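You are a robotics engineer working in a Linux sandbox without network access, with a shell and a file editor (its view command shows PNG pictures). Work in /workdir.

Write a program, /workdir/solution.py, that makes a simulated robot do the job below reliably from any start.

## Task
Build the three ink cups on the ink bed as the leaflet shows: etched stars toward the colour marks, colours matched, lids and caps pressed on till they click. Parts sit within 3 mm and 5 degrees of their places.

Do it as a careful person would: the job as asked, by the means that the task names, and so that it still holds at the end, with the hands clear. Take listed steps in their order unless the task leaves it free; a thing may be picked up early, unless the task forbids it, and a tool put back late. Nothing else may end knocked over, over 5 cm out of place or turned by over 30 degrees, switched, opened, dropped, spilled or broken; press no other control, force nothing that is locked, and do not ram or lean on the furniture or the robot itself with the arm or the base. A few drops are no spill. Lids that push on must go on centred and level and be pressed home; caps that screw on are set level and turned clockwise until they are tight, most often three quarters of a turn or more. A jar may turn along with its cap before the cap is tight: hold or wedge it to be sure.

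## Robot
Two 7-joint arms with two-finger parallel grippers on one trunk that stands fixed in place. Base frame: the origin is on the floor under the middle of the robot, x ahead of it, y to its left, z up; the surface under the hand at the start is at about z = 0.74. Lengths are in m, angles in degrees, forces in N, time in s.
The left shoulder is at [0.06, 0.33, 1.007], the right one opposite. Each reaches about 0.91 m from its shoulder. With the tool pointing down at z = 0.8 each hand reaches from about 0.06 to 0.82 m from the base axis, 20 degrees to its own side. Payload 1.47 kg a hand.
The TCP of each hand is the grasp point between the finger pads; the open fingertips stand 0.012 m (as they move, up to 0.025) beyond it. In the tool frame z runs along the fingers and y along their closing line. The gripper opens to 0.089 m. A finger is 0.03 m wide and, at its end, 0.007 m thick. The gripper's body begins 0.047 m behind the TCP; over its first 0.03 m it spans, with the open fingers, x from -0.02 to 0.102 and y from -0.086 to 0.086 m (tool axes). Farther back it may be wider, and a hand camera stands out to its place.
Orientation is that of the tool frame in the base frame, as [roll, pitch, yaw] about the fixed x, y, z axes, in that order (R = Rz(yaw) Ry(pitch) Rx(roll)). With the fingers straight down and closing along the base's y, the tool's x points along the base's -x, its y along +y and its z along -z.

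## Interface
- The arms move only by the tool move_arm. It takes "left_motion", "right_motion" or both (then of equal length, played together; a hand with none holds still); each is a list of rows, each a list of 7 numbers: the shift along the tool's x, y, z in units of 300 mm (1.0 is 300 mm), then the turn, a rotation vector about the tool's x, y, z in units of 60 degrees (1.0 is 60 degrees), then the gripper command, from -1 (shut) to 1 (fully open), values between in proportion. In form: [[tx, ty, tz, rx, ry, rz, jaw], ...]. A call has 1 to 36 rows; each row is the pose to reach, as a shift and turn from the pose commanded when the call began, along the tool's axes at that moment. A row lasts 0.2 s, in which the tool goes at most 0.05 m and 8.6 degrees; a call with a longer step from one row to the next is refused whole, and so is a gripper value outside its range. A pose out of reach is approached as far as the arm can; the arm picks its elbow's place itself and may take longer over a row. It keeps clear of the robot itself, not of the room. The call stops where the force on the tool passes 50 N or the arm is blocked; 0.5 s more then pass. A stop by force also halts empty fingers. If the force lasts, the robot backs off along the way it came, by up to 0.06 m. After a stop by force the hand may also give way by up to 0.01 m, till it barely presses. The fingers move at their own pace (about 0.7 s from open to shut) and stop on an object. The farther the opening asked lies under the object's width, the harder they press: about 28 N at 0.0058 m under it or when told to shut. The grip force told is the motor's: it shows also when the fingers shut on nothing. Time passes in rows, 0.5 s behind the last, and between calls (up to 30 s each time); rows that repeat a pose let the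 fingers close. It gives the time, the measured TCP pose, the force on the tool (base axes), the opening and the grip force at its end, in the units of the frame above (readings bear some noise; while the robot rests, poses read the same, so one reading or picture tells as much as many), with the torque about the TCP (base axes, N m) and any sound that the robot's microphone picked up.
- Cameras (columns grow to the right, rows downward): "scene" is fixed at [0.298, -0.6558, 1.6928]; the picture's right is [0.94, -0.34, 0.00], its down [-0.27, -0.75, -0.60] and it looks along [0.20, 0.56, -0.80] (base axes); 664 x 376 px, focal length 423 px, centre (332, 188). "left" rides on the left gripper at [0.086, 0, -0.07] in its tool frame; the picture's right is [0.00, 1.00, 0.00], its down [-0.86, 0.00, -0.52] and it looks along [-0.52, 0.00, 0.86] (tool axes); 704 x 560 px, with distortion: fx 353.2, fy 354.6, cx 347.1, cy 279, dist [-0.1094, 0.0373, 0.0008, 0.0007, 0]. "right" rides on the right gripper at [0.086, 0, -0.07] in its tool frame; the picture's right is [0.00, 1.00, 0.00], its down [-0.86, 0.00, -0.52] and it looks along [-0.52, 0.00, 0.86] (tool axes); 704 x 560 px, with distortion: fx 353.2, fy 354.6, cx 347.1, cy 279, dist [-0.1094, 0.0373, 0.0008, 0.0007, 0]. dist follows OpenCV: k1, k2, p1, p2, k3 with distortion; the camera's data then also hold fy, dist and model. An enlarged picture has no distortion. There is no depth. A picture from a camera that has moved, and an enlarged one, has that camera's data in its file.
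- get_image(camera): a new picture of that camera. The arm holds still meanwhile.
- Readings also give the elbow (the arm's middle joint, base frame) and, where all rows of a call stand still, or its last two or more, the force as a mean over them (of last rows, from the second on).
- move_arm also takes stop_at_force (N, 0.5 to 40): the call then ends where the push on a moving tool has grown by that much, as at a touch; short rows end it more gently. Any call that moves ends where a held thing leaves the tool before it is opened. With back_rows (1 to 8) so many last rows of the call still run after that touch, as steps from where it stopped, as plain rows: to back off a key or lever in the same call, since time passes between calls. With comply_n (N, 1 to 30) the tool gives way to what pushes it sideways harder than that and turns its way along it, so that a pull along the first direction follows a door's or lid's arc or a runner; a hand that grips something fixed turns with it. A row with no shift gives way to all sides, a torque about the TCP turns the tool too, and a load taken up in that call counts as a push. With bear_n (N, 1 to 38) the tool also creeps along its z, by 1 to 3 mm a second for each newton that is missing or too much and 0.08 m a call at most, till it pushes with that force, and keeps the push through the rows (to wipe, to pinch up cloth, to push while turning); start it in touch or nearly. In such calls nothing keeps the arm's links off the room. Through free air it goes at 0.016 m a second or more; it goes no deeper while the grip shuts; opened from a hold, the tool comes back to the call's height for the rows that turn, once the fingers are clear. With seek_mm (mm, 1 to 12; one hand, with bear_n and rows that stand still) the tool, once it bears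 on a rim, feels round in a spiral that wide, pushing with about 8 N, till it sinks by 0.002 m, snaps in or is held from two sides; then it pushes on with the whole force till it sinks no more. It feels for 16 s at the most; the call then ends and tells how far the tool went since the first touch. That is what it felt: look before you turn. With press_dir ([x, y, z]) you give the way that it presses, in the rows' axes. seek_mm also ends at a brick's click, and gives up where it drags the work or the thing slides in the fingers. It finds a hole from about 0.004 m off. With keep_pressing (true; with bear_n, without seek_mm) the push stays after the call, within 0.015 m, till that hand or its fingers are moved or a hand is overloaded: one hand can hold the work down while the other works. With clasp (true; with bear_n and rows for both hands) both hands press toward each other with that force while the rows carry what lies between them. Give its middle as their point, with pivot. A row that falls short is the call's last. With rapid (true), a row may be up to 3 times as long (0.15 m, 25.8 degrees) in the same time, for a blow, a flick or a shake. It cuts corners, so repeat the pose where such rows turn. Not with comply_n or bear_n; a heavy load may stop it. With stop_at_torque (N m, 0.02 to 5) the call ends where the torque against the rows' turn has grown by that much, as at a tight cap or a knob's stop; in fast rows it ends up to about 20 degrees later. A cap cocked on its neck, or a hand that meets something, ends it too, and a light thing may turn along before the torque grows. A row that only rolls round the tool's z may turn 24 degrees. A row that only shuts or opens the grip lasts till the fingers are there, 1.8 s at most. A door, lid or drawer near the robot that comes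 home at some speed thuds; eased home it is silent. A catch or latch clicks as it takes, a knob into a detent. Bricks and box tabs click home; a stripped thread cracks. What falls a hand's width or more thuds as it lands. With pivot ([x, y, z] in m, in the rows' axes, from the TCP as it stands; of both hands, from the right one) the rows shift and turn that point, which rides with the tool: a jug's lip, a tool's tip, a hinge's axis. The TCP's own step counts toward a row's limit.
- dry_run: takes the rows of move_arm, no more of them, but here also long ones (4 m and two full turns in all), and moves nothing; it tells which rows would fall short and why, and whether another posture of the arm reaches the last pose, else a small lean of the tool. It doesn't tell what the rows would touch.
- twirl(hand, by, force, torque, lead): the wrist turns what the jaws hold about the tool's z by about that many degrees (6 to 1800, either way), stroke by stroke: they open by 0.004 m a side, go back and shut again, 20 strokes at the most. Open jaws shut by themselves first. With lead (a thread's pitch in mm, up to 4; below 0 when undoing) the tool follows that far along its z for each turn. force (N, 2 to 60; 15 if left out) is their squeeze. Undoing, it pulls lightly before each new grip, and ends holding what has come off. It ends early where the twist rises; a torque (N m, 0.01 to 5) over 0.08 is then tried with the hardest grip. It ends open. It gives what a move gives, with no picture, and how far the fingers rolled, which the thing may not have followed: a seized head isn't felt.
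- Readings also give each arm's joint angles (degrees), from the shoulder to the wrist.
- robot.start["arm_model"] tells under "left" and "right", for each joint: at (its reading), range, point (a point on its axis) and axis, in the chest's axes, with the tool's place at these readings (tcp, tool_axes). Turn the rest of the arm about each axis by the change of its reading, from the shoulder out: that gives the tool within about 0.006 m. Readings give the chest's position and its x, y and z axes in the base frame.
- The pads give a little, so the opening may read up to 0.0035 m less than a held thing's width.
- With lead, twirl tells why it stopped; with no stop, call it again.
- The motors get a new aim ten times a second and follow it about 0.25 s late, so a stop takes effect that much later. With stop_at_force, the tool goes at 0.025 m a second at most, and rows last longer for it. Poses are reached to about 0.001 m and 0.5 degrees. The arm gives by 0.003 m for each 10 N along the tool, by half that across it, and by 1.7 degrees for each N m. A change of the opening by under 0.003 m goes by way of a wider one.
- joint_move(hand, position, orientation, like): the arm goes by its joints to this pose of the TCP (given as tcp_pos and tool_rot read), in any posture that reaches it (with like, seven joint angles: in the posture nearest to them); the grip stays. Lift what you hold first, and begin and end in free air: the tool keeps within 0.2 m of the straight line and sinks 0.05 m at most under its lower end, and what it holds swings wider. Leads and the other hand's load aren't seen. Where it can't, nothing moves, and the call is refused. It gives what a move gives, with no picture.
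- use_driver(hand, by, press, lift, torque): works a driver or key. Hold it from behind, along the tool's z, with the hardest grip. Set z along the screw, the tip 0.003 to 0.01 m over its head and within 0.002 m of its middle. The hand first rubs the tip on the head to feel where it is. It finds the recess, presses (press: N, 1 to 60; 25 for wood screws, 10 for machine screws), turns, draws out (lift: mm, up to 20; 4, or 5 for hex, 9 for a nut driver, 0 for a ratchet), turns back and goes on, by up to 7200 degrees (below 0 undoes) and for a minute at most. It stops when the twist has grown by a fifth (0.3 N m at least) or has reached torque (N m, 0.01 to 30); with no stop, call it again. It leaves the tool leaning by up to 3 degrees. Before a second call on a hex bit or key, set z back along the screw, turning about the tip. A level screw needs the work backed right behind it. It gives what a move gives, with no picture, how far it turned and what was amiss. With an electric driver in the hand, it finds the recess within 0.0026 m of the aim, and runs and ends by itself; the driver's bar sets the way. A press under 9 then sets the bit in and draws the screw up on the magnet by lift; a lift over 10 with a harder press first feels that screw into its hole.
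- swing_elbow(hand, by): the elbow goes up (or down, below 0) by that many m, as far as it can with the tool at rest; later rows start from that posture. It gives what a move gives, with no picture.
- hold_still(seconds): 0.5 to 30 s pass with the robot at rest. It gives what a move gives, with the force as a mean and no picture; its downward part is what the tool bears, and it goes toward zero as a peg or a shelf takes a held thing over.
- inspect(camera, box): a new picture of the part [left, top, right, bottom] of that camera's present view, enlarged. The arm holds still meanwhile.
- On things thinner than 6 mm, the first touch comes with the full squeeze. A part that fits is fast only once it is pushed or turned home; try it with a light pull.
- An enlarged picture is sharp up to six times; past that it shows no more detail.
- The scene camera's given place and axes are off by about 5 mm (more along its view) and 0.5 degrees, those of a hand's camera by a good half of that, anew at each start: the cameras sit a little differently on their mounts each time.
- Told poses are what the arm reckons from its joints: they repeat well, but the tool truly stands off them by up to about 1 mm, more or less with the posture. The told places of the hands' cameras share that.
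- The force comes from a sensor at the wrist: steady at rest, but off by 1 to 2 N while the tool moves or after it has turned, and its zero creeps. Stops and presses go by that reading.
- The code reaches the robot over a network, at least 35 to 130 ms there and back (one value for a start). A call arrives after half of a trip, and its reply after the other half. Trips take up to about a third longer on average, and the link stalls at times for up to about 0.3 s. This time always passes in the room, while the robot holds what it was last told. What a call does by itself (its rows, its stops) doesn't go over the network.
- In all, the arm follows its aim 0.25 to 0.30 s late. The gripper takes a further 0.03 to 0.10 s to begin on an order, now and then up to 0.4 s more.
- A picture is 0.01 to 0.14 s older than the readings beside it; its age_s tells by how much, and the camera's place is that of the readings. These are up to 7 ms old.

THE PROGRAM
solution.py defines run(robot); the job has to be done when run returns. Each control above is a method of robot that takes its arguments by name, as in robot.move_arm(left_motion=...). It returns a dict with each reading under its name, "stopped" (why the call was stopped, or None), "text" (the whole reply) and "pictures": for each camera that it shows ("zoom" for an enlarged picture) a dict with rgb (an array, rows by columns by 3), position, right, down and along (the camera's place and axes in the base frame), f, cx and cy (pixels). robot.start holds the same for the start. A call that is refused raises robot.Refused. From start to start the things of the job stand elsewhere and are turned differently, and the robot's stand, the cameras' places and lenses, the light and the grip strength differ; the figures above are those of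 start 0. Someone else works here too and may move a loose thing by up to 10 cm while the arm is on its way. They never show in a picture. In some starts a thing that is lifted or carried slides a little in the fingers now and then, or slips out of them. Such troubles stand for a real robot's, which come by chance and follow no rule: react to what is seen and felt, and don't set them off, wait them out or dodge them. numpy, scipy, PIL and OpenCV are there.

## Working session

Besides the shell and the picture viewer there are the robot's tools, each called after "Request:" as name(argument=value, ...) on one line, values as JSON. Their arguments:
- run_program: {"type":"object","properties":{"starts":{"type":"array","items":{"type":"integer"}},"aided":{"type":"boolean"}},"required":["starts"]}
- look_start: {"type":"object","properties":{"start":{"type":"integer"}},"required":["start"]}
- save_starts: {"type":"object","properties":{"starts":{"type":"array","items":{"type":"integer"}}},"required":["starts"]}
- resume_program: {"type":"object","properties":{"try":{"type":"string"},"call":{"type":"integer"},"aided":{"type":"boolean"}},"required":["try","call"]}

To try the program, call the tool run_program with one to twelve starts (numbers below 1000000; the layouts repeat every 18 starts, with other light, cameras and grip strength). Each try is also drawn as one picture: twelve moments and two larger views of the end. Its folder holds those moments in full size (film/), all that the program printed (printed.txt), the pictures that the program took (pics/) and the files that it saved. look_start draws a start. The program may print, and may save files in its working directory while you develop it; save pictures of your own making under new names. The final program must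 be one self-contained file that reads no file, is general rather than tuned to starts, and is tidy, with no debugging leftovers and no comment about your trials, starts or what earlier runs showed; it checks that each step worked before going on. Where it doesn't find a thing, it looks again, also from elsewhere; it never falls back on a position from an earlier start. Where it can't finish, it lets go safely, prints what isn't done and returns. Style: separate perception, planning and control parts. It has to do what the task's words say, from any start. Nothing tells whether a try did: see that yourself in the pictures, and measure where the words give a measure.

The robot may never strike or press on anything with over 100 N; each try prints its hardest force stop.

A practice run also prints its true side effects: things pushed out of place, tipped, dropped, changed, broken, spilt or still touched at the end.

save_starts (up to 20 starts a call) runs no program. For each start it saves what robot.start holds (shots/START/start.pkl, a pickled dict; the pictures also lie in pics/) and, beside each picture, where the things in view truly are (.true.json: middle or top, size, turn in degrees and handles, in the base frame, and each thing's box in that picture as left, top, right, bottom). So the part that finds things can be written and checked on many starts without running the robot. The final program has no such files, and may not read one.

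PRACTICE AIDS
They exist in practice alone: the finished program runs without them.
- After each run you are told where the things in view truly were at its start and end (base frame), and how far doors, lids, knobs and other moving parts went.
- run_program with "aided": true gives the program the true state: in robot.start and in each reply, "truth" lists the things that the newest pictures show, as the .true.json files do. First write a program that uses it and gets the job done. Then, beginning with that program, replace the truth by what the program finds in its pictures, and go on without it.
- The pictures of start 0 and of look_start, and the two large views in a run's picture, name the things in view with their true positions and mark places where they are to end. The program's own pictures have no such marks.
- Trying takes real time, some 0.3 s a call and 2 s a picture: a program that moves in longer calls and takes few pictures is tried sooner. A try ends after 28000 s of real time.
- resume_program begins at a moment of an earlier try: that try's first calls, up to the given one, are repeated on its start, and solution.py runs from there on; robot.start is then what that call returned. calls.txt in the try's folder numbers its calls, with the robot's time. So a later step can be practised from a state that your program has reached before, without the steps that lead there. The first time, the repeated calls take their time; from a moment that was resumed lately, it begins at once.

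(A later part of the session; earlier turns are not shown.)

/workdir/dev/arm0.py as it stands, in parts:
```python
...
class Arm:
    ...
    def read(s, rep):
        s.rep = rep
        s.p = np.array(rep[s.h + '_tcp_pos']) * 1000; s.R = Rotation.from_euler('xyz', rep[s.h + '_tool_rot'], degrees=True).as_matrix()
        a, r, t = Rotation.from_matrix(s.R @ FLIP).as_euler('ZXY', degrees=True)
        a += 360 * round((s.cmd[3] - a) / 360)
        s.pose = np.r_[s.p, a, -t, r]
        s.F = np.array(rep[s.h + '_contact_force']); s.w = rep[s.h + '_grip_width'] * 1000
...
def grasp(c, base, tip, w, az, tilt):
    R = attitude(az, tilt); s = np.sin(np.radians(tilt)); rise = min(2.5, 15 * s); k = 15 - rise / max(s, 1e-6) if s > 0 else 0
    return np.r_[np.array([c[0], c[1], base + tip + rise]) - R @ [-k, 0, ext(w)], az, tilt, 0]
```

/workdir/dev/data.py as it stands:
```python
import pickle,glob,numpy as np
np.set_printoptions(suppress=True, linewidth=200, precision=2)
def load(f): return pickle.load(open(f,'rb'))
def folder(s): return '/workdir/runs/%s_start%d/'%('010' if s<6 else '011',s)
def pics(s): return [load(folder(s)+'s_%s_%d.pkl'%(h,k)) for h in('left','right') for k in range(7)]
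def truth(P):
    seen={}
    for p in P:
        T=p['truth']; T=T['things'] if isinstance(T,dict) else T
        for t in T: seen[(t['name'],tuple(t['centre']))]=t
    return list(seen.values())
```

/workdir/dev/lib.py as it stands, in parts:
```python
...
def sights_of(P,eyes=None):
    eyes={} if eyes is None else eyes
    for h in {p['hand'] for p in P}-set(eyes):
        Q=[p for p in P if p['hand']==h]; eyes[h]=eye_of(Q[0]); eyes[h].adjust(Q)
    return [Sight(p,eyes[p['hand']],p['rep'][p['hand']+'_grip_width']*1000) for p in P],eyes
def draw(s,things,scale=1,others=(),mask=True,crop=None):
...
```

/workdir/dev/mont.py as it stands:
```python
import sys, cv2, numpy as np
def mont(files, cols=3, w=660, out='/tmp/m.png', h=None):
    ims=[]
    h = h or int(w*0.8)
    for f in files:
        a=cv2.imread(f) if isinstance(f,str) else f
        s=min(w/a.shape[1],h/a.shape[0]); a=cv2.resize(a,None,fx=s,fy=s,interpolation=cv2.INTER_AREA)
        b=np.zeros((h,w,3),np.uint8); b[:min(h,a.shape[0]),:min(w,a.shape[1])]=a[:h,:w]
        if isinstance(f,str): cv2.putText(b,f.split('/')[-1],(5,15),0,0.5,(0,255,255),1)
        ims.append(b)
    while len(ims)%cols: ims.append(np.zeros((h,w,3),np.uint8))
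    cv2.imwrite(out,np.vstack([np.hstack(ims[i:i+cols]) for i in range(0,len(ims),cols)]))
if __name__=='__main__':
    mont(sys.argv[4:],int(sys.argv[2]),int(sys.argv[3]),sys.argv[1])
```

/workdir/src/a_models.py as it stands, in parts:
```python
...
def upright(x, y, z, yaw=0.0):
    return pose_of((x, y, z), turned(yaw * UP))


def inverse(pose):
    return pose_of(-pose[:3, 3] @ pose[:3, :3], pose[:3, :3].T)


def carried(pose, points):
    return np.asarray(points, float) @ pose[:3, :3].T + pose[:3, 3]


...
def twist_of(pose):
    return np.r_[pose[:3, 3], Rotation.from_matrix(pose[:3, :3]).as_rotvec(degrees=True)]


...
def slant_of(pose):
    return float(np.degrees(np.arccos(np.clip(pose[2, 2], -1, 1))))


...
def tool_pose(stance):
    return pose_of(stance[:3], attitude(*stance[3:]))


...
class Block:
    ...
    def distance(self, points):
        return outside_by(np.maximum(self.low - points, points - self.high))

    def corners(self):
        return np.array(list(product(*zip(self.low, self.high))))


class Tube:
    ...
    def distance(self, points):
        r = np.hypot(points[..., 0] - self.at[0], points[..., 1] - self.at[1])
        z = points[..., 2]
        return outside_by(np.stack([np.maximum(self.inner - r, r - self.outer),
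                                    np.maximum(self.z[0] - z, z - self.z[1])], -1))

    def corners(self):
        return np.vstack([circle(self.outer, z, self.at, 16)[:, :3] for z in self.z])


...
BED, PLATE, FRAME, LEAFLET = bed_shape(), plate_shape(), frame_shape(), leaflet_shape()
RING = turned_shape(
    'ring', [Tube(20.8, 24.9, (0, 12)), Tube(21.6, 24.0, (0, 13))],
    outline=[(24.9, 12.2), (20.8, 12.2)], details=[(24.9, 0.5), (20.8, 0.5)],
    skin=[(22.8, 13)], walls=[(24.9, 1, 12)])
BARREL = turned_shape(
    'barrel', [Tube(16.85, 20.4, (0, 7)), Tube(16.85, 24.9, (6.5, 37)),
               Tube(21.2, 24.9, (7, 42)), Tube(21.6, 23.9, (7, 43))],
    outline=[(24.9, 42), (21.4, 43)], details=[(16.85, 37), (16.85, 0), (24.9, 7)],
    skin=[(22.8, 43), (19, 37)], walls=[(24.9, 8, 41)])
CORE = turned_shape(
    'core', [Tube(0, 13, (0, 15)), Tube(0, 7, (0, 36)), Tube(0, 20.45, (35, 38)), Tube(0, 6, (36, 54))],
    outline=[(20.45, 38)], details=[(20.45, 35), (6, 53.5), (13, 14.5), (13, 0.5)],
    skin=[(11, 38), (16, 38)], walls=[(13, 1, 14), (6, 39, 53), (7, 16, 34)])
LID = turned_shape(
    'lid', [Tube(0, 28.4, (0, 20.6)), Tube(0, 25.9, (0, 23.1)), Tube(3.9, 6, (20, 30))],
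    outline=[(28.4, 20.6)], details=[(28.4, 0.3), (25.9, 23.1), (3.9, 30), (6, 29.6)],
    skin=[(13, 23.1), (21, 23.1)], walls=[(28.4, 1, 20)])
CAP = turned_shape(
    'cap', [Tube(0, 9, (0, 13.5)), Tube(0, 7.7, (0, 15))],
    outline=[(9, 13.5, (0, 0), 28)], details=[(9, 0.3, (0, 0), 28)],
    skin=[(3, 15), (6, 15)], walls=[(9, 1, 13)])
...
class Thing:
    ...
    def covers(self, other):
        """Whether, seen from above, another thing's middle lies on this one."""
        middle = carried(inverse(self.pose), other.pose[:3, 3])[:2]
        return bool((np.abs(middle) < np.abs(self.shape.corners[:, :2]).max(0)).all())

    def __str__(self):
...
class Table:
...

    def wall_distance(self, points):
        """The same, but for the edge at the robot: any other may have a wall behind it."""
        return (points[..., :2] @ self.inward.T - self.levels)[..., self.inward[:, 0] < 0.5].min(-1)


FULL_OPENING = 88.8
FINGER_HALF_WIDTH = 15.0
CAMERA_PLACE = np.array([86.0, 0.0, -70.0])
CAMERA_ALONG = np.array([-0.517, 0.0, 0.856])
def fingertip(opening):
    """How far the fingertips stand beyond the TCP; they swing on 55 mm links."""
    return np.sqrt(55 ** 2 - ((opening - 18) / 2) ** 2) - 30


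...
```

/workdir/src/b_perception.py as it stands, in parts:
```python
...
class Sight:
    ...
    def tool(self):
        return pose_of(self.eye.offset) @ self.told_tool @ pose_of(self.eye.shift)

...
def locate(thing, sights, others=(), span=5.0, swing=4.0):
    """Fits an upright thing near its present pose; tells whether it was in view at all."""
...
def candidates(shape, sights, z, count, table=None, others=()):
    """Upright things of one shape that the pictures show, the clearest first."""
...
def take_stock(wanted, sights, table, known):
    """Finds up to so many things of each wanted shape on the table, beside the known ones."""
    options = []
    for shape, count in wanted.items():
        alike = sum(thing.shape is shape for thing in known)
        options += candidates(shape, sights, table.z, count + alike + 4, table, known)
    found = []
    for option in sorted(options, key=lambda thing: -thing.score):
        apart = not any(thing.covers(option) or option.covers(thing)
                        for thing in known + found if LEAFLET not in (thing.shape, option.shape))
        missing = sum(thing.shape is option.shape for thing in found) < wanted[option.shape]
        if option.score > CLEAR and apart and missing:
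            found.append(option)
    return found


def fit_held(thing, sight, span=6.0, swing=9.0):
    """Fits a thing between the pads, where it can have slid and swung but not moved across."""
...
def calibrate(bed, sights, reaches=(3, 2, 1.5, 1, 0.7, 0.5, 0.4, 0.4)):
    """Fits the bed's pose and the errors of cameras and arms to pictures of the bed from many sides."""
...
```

View /tmp/m.png

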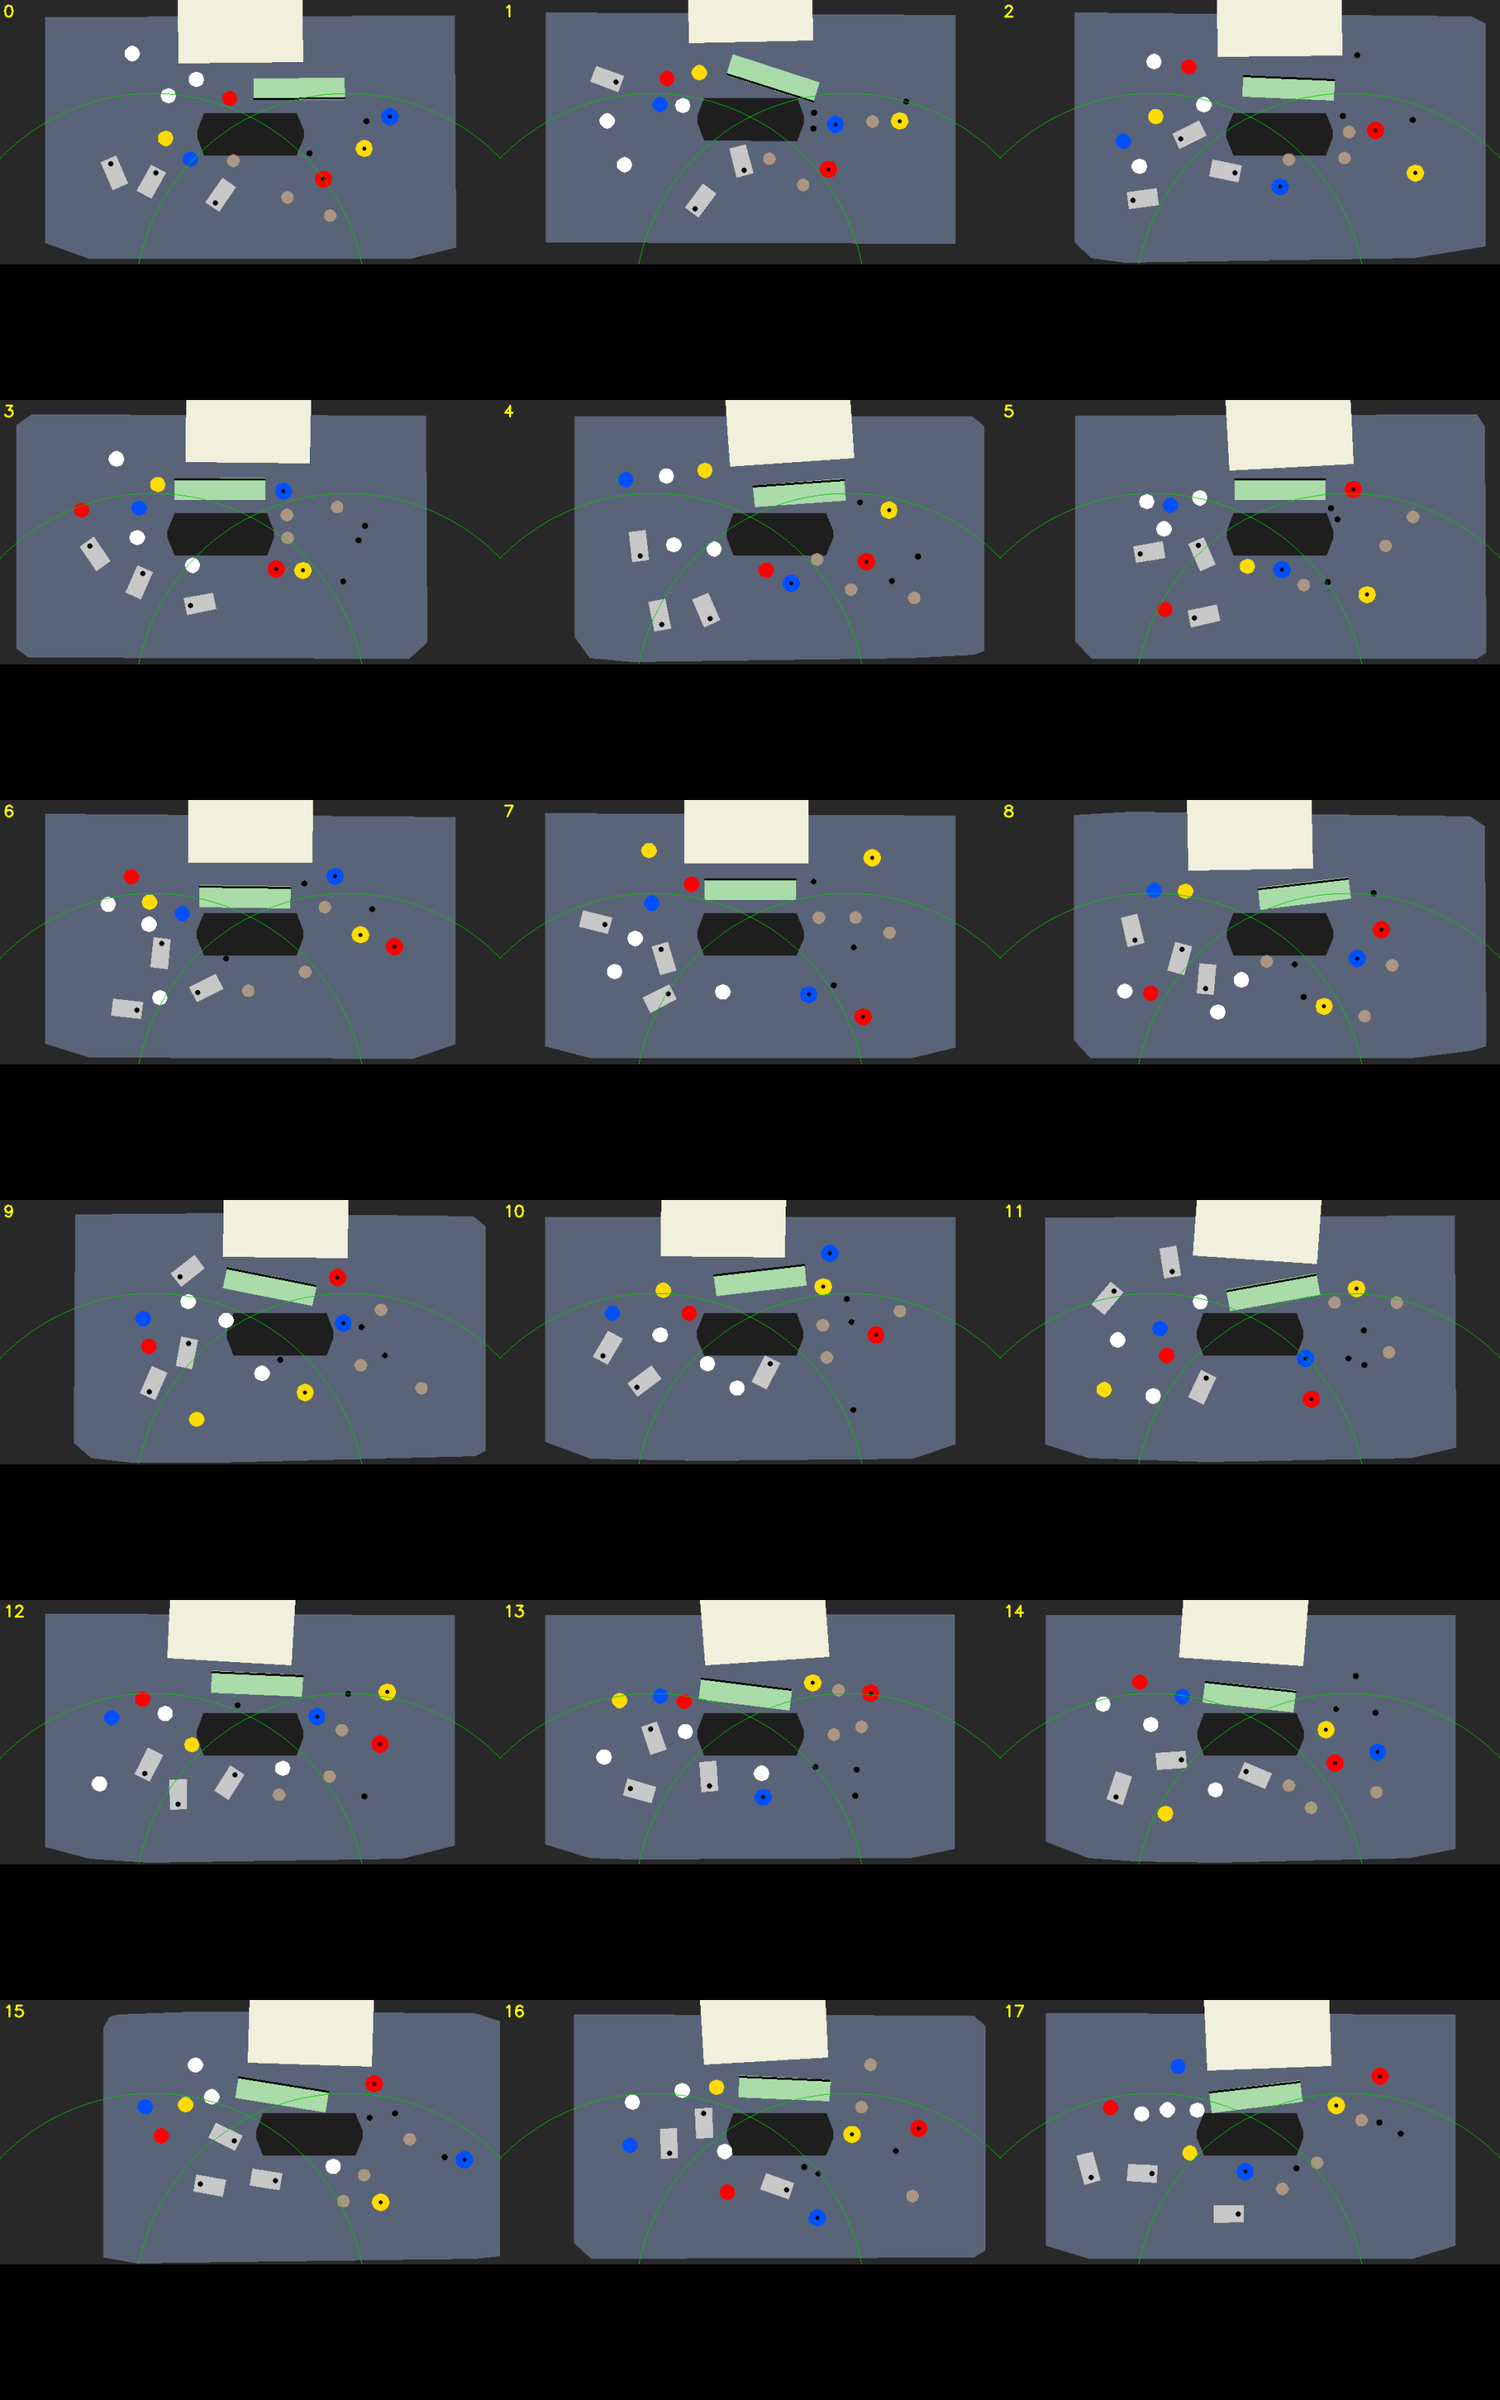

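View /tmp/m2.png

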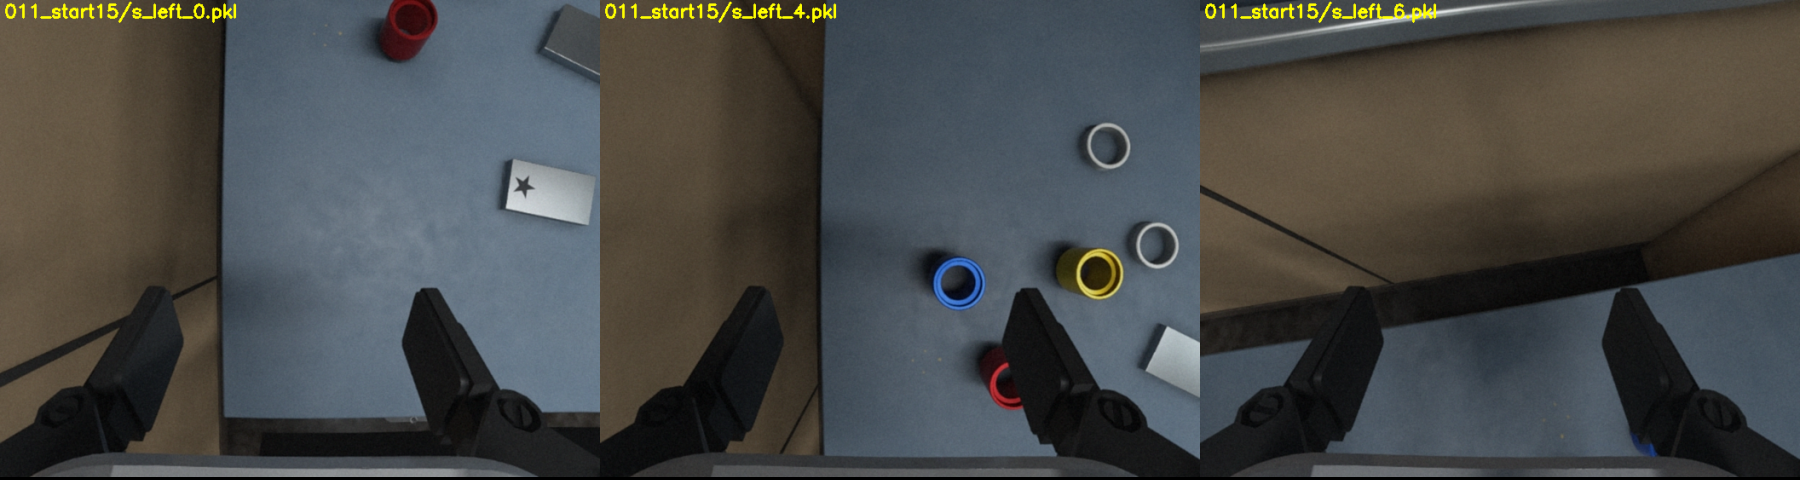

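```bash
cd /workdir; python3 - <<'EOF'
p='src/a_models.py'; s=open(p).read()
s=s.replace('''        middle = carried(inverse(self.pose), other.pose[:3, 3])[:2]
        return bool((np.abs(middle) < np.abs(self.shape.corners[:, :2]).max(0)).all())
''','''        x, y, _ = carried(inverse(self.pose), other.pose[:3, 3])
        if self.shape.is_round:
            return np.hypot(x, y) < self.shape.radius
        return self.shape.distance(np.array([x, y, self.shape.corners[:, 2].min() + 1])) < 0
''')
a=s.index('\n    def wall_distance'); b=s.index('\n\nFULL_OPENING')
s=s[:a]+s[b:]
open(p,'w').write(s)
p='src/b_perception.py'; s=open(p).read()
s=s.replace('''        apart = not any(thing.covers(option) or option.covers(thing)
                        for thing in known + found if LEAFLET not in (thing.shape, option.shape))
''','''        apart = not any(thing.covers(option) or option.covers(thing) for thing in known + found)
''')
open(p,'w').write(s)
EOF
cd dev; cat > t9.py <<'EOF'
from lib import *
import os
P=pics(0); S,eyes=sights_of(P)
if not os.path.exists('eyes0b.pkl'):
    SC,_=sights_of([load('/workdir/runs/006_start0/cal_%s_%d.pkl'%(h,k)) for h in('left','right') for k in range(11)],eyes)
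    bed=candidates(BED,S[:7],756,2)[0]; calibrate(bed,S+SC); pickle.dump(({h:e.__dict__ for h,e in eyes.items()},bed.pose),open('eyes0b.pkl','wb'))
d,bp=load('eyes0b.pkl'); bed=Thing(BED,bp); print(twist_of(bp))
for h in d: eyes[h].__dict__.update(d[h]); print(h,eyes[h].shift,eyes[h].offset)
def ext(w): return fingertip(w)
R='/workdir/runs/012_start0/'
plates=[Thing(PLATE,bp@upright(0,y,0)) for y in (88,0)]; frame=Thing(FRAME,bp@upright(22.7,0,11))
def st(sh,z): return Thing(sh,bp@upright(20,0,z))
ring,barrel,core,lid,cap=st(RING,10),st(BARREL,16),st(CORE,18),st(LID,53),st(CAP,77)
cases=[('plate_look24',PLATE,bed,[],3,56,0),('plate_look50',PLATE,bed,plates[:1],3,56,10),('ring_look124',RING,frame,plates+[bed],5,50,20),('barrel_look156',BARREL,ring,plates+[frame],25,50,0),('core_look193',CORE,barrel,[frame,ring],40,12,0),('lid_look222',LID,barrel,[frame,ring,core],5,57,0),('cap_look258',CAP,lid,[frame],3,18,0)]
ims=[]
from arm0 import grasp
for name,sh,target,others,tip,w,lean in cases:
  for f in (R+name+'.pkl',glob.glob(R+name.split('_')[0]+'_hover*')[0] if sh is not PLATE else R+{'24':'plate_hover25','50':'plate_hover51'}[name[-2:]]+'.pkl'):
    p=load(f); s=sights_of([p],eyes)[0][0]
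    hold=inverse(tool_pose(grasp((0,0),0,tip,w,180 if name=='plate_look24' else 0,lean)))
    t=Thing(sh,s.tool@hold); t0=time.time(); ok=fit_held(t,s); dt=time.time()-t0
    d=twist_of(inverse(s.tool@hold)@t.pose)
    g=Thing(target.shape,target.pose); ok2=locate(g,[s],others+[t],4,1)
    print(f[len(R):],ok,'%.2f %.1fs'%(t.score,dt),d,'slant %.1f'%slant_of(t.pose),'| target',ok2,'%.2f'%g.score,twist_of(inverse(target.pose)@g.pose)[[0,1,5]])
    if 'look' in f: ims.append(draw(s,[t,g],2,others+[t])[300:1000,350:1150])
mont(ims,4,500,'/tmp/m.png')
EOF
python3 t9.py
```

```text
[650.22   0.36 754.79   0.     0.01   0.  ]
left [-1.7  -0.5   1.34] [0.15 0.42 0.24]
right [-1.1  -1.25  0.68] [-0.15 -0.42 -0.23]
plate_look24.pkl True 0.80 0.0s [-0.31  0.1   0.31 -0.   -0.06  0.03] slant 0.2 | target True 0.84 [0.17 0.39 0.04]
plate_hover25.pkl True 0.79 0.0s [-0.39  0.07  0.39  0.   -0.09 -0.02] slant 0.1 | target True 0.82 [-0.09  0.43  0.04]
plate_look50.pkl True 0.85 0.0s [ 0.38 -0.15  0.22 -0.    0.63 -0.03] slant 0.7 | target True 0.77 [0.43 0.61 0.06]
plate_hover51.pkl True 0.86 0.0s [ 0.34 -0.12  0.18 -0.01  0.66 -0.01] slant 0.6 | target True 0.78 [0.58 0.04 0.02]
ring_look124.pkl True 0.73 0.0s [ 1.32 -0.1   1.36 -0.02  1.09 -0.01] slant 0.9 | target True 0.66 [-0.17 -0.85 -0.2 ]
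ring_hover125.pkl True 0.70 0.0s [ 1.49 -0.1   1.59 -0.02  0.46 -0.01] slant 0.5 | target True 0.58 [-0.1  -0.67 -0.22]
barrel_look156.pkl True 0.68 0.0s [ 1.92 -0.05  0.99  0.    0.02 -0.  ] slant 0.2 | target True 0.70 [1.43 0.37 0.  ]
barrel_hover158.pkl True 0.65 0.0s [ 1.91 -0.03  0.98  0.03  0.1  -0.  ] slant 0.2 | target False 1.00 [0. 0. 0.]
core_look193.pkl True 0.63 0.0s [-0.5  -0.22 -1.76 -0.05 -0.16  0.  ] slant 0.1 | target True 0.75 [-1.88  1.4   0.  ]
core_hover194.pkl True 0.58 0.0s [-0.17 -0.   -1.28 -0.   -0.11 -0.  ] slant 0.2 | target True 0.71 [-1.97  1.15  0.  ]
lid_look222.pkl True 0.58 0.0s [ 1.36 -0.07  0.36  0.02  0.22 -0.  ] slant 0.1 | target True 0.73 [-0.74  0.64  0.  ]
lid_hover223.pkl True 0.60 0.0s [ 1.45 -0.07  0.43  0.03  0.18 -0.  ] slant 0.1 | target True 0.66 [-0.43  0.53  0.  ]
cap_look258.pkl True 0.56 0.0s [ 4.44 -0.02  2.89  0.   -8.73 -0.  ] slant 8.7 | target True 0.62 [ 0.04  1.55 -0.  ]
cap_hover260.pkl True 0.46 0.0s [ 3.99 -0.02  2.37  0.   -8.95 -0.  ] slant 8.9 | target True 0.69 [ 0.19  1.46 -0.  ]
```

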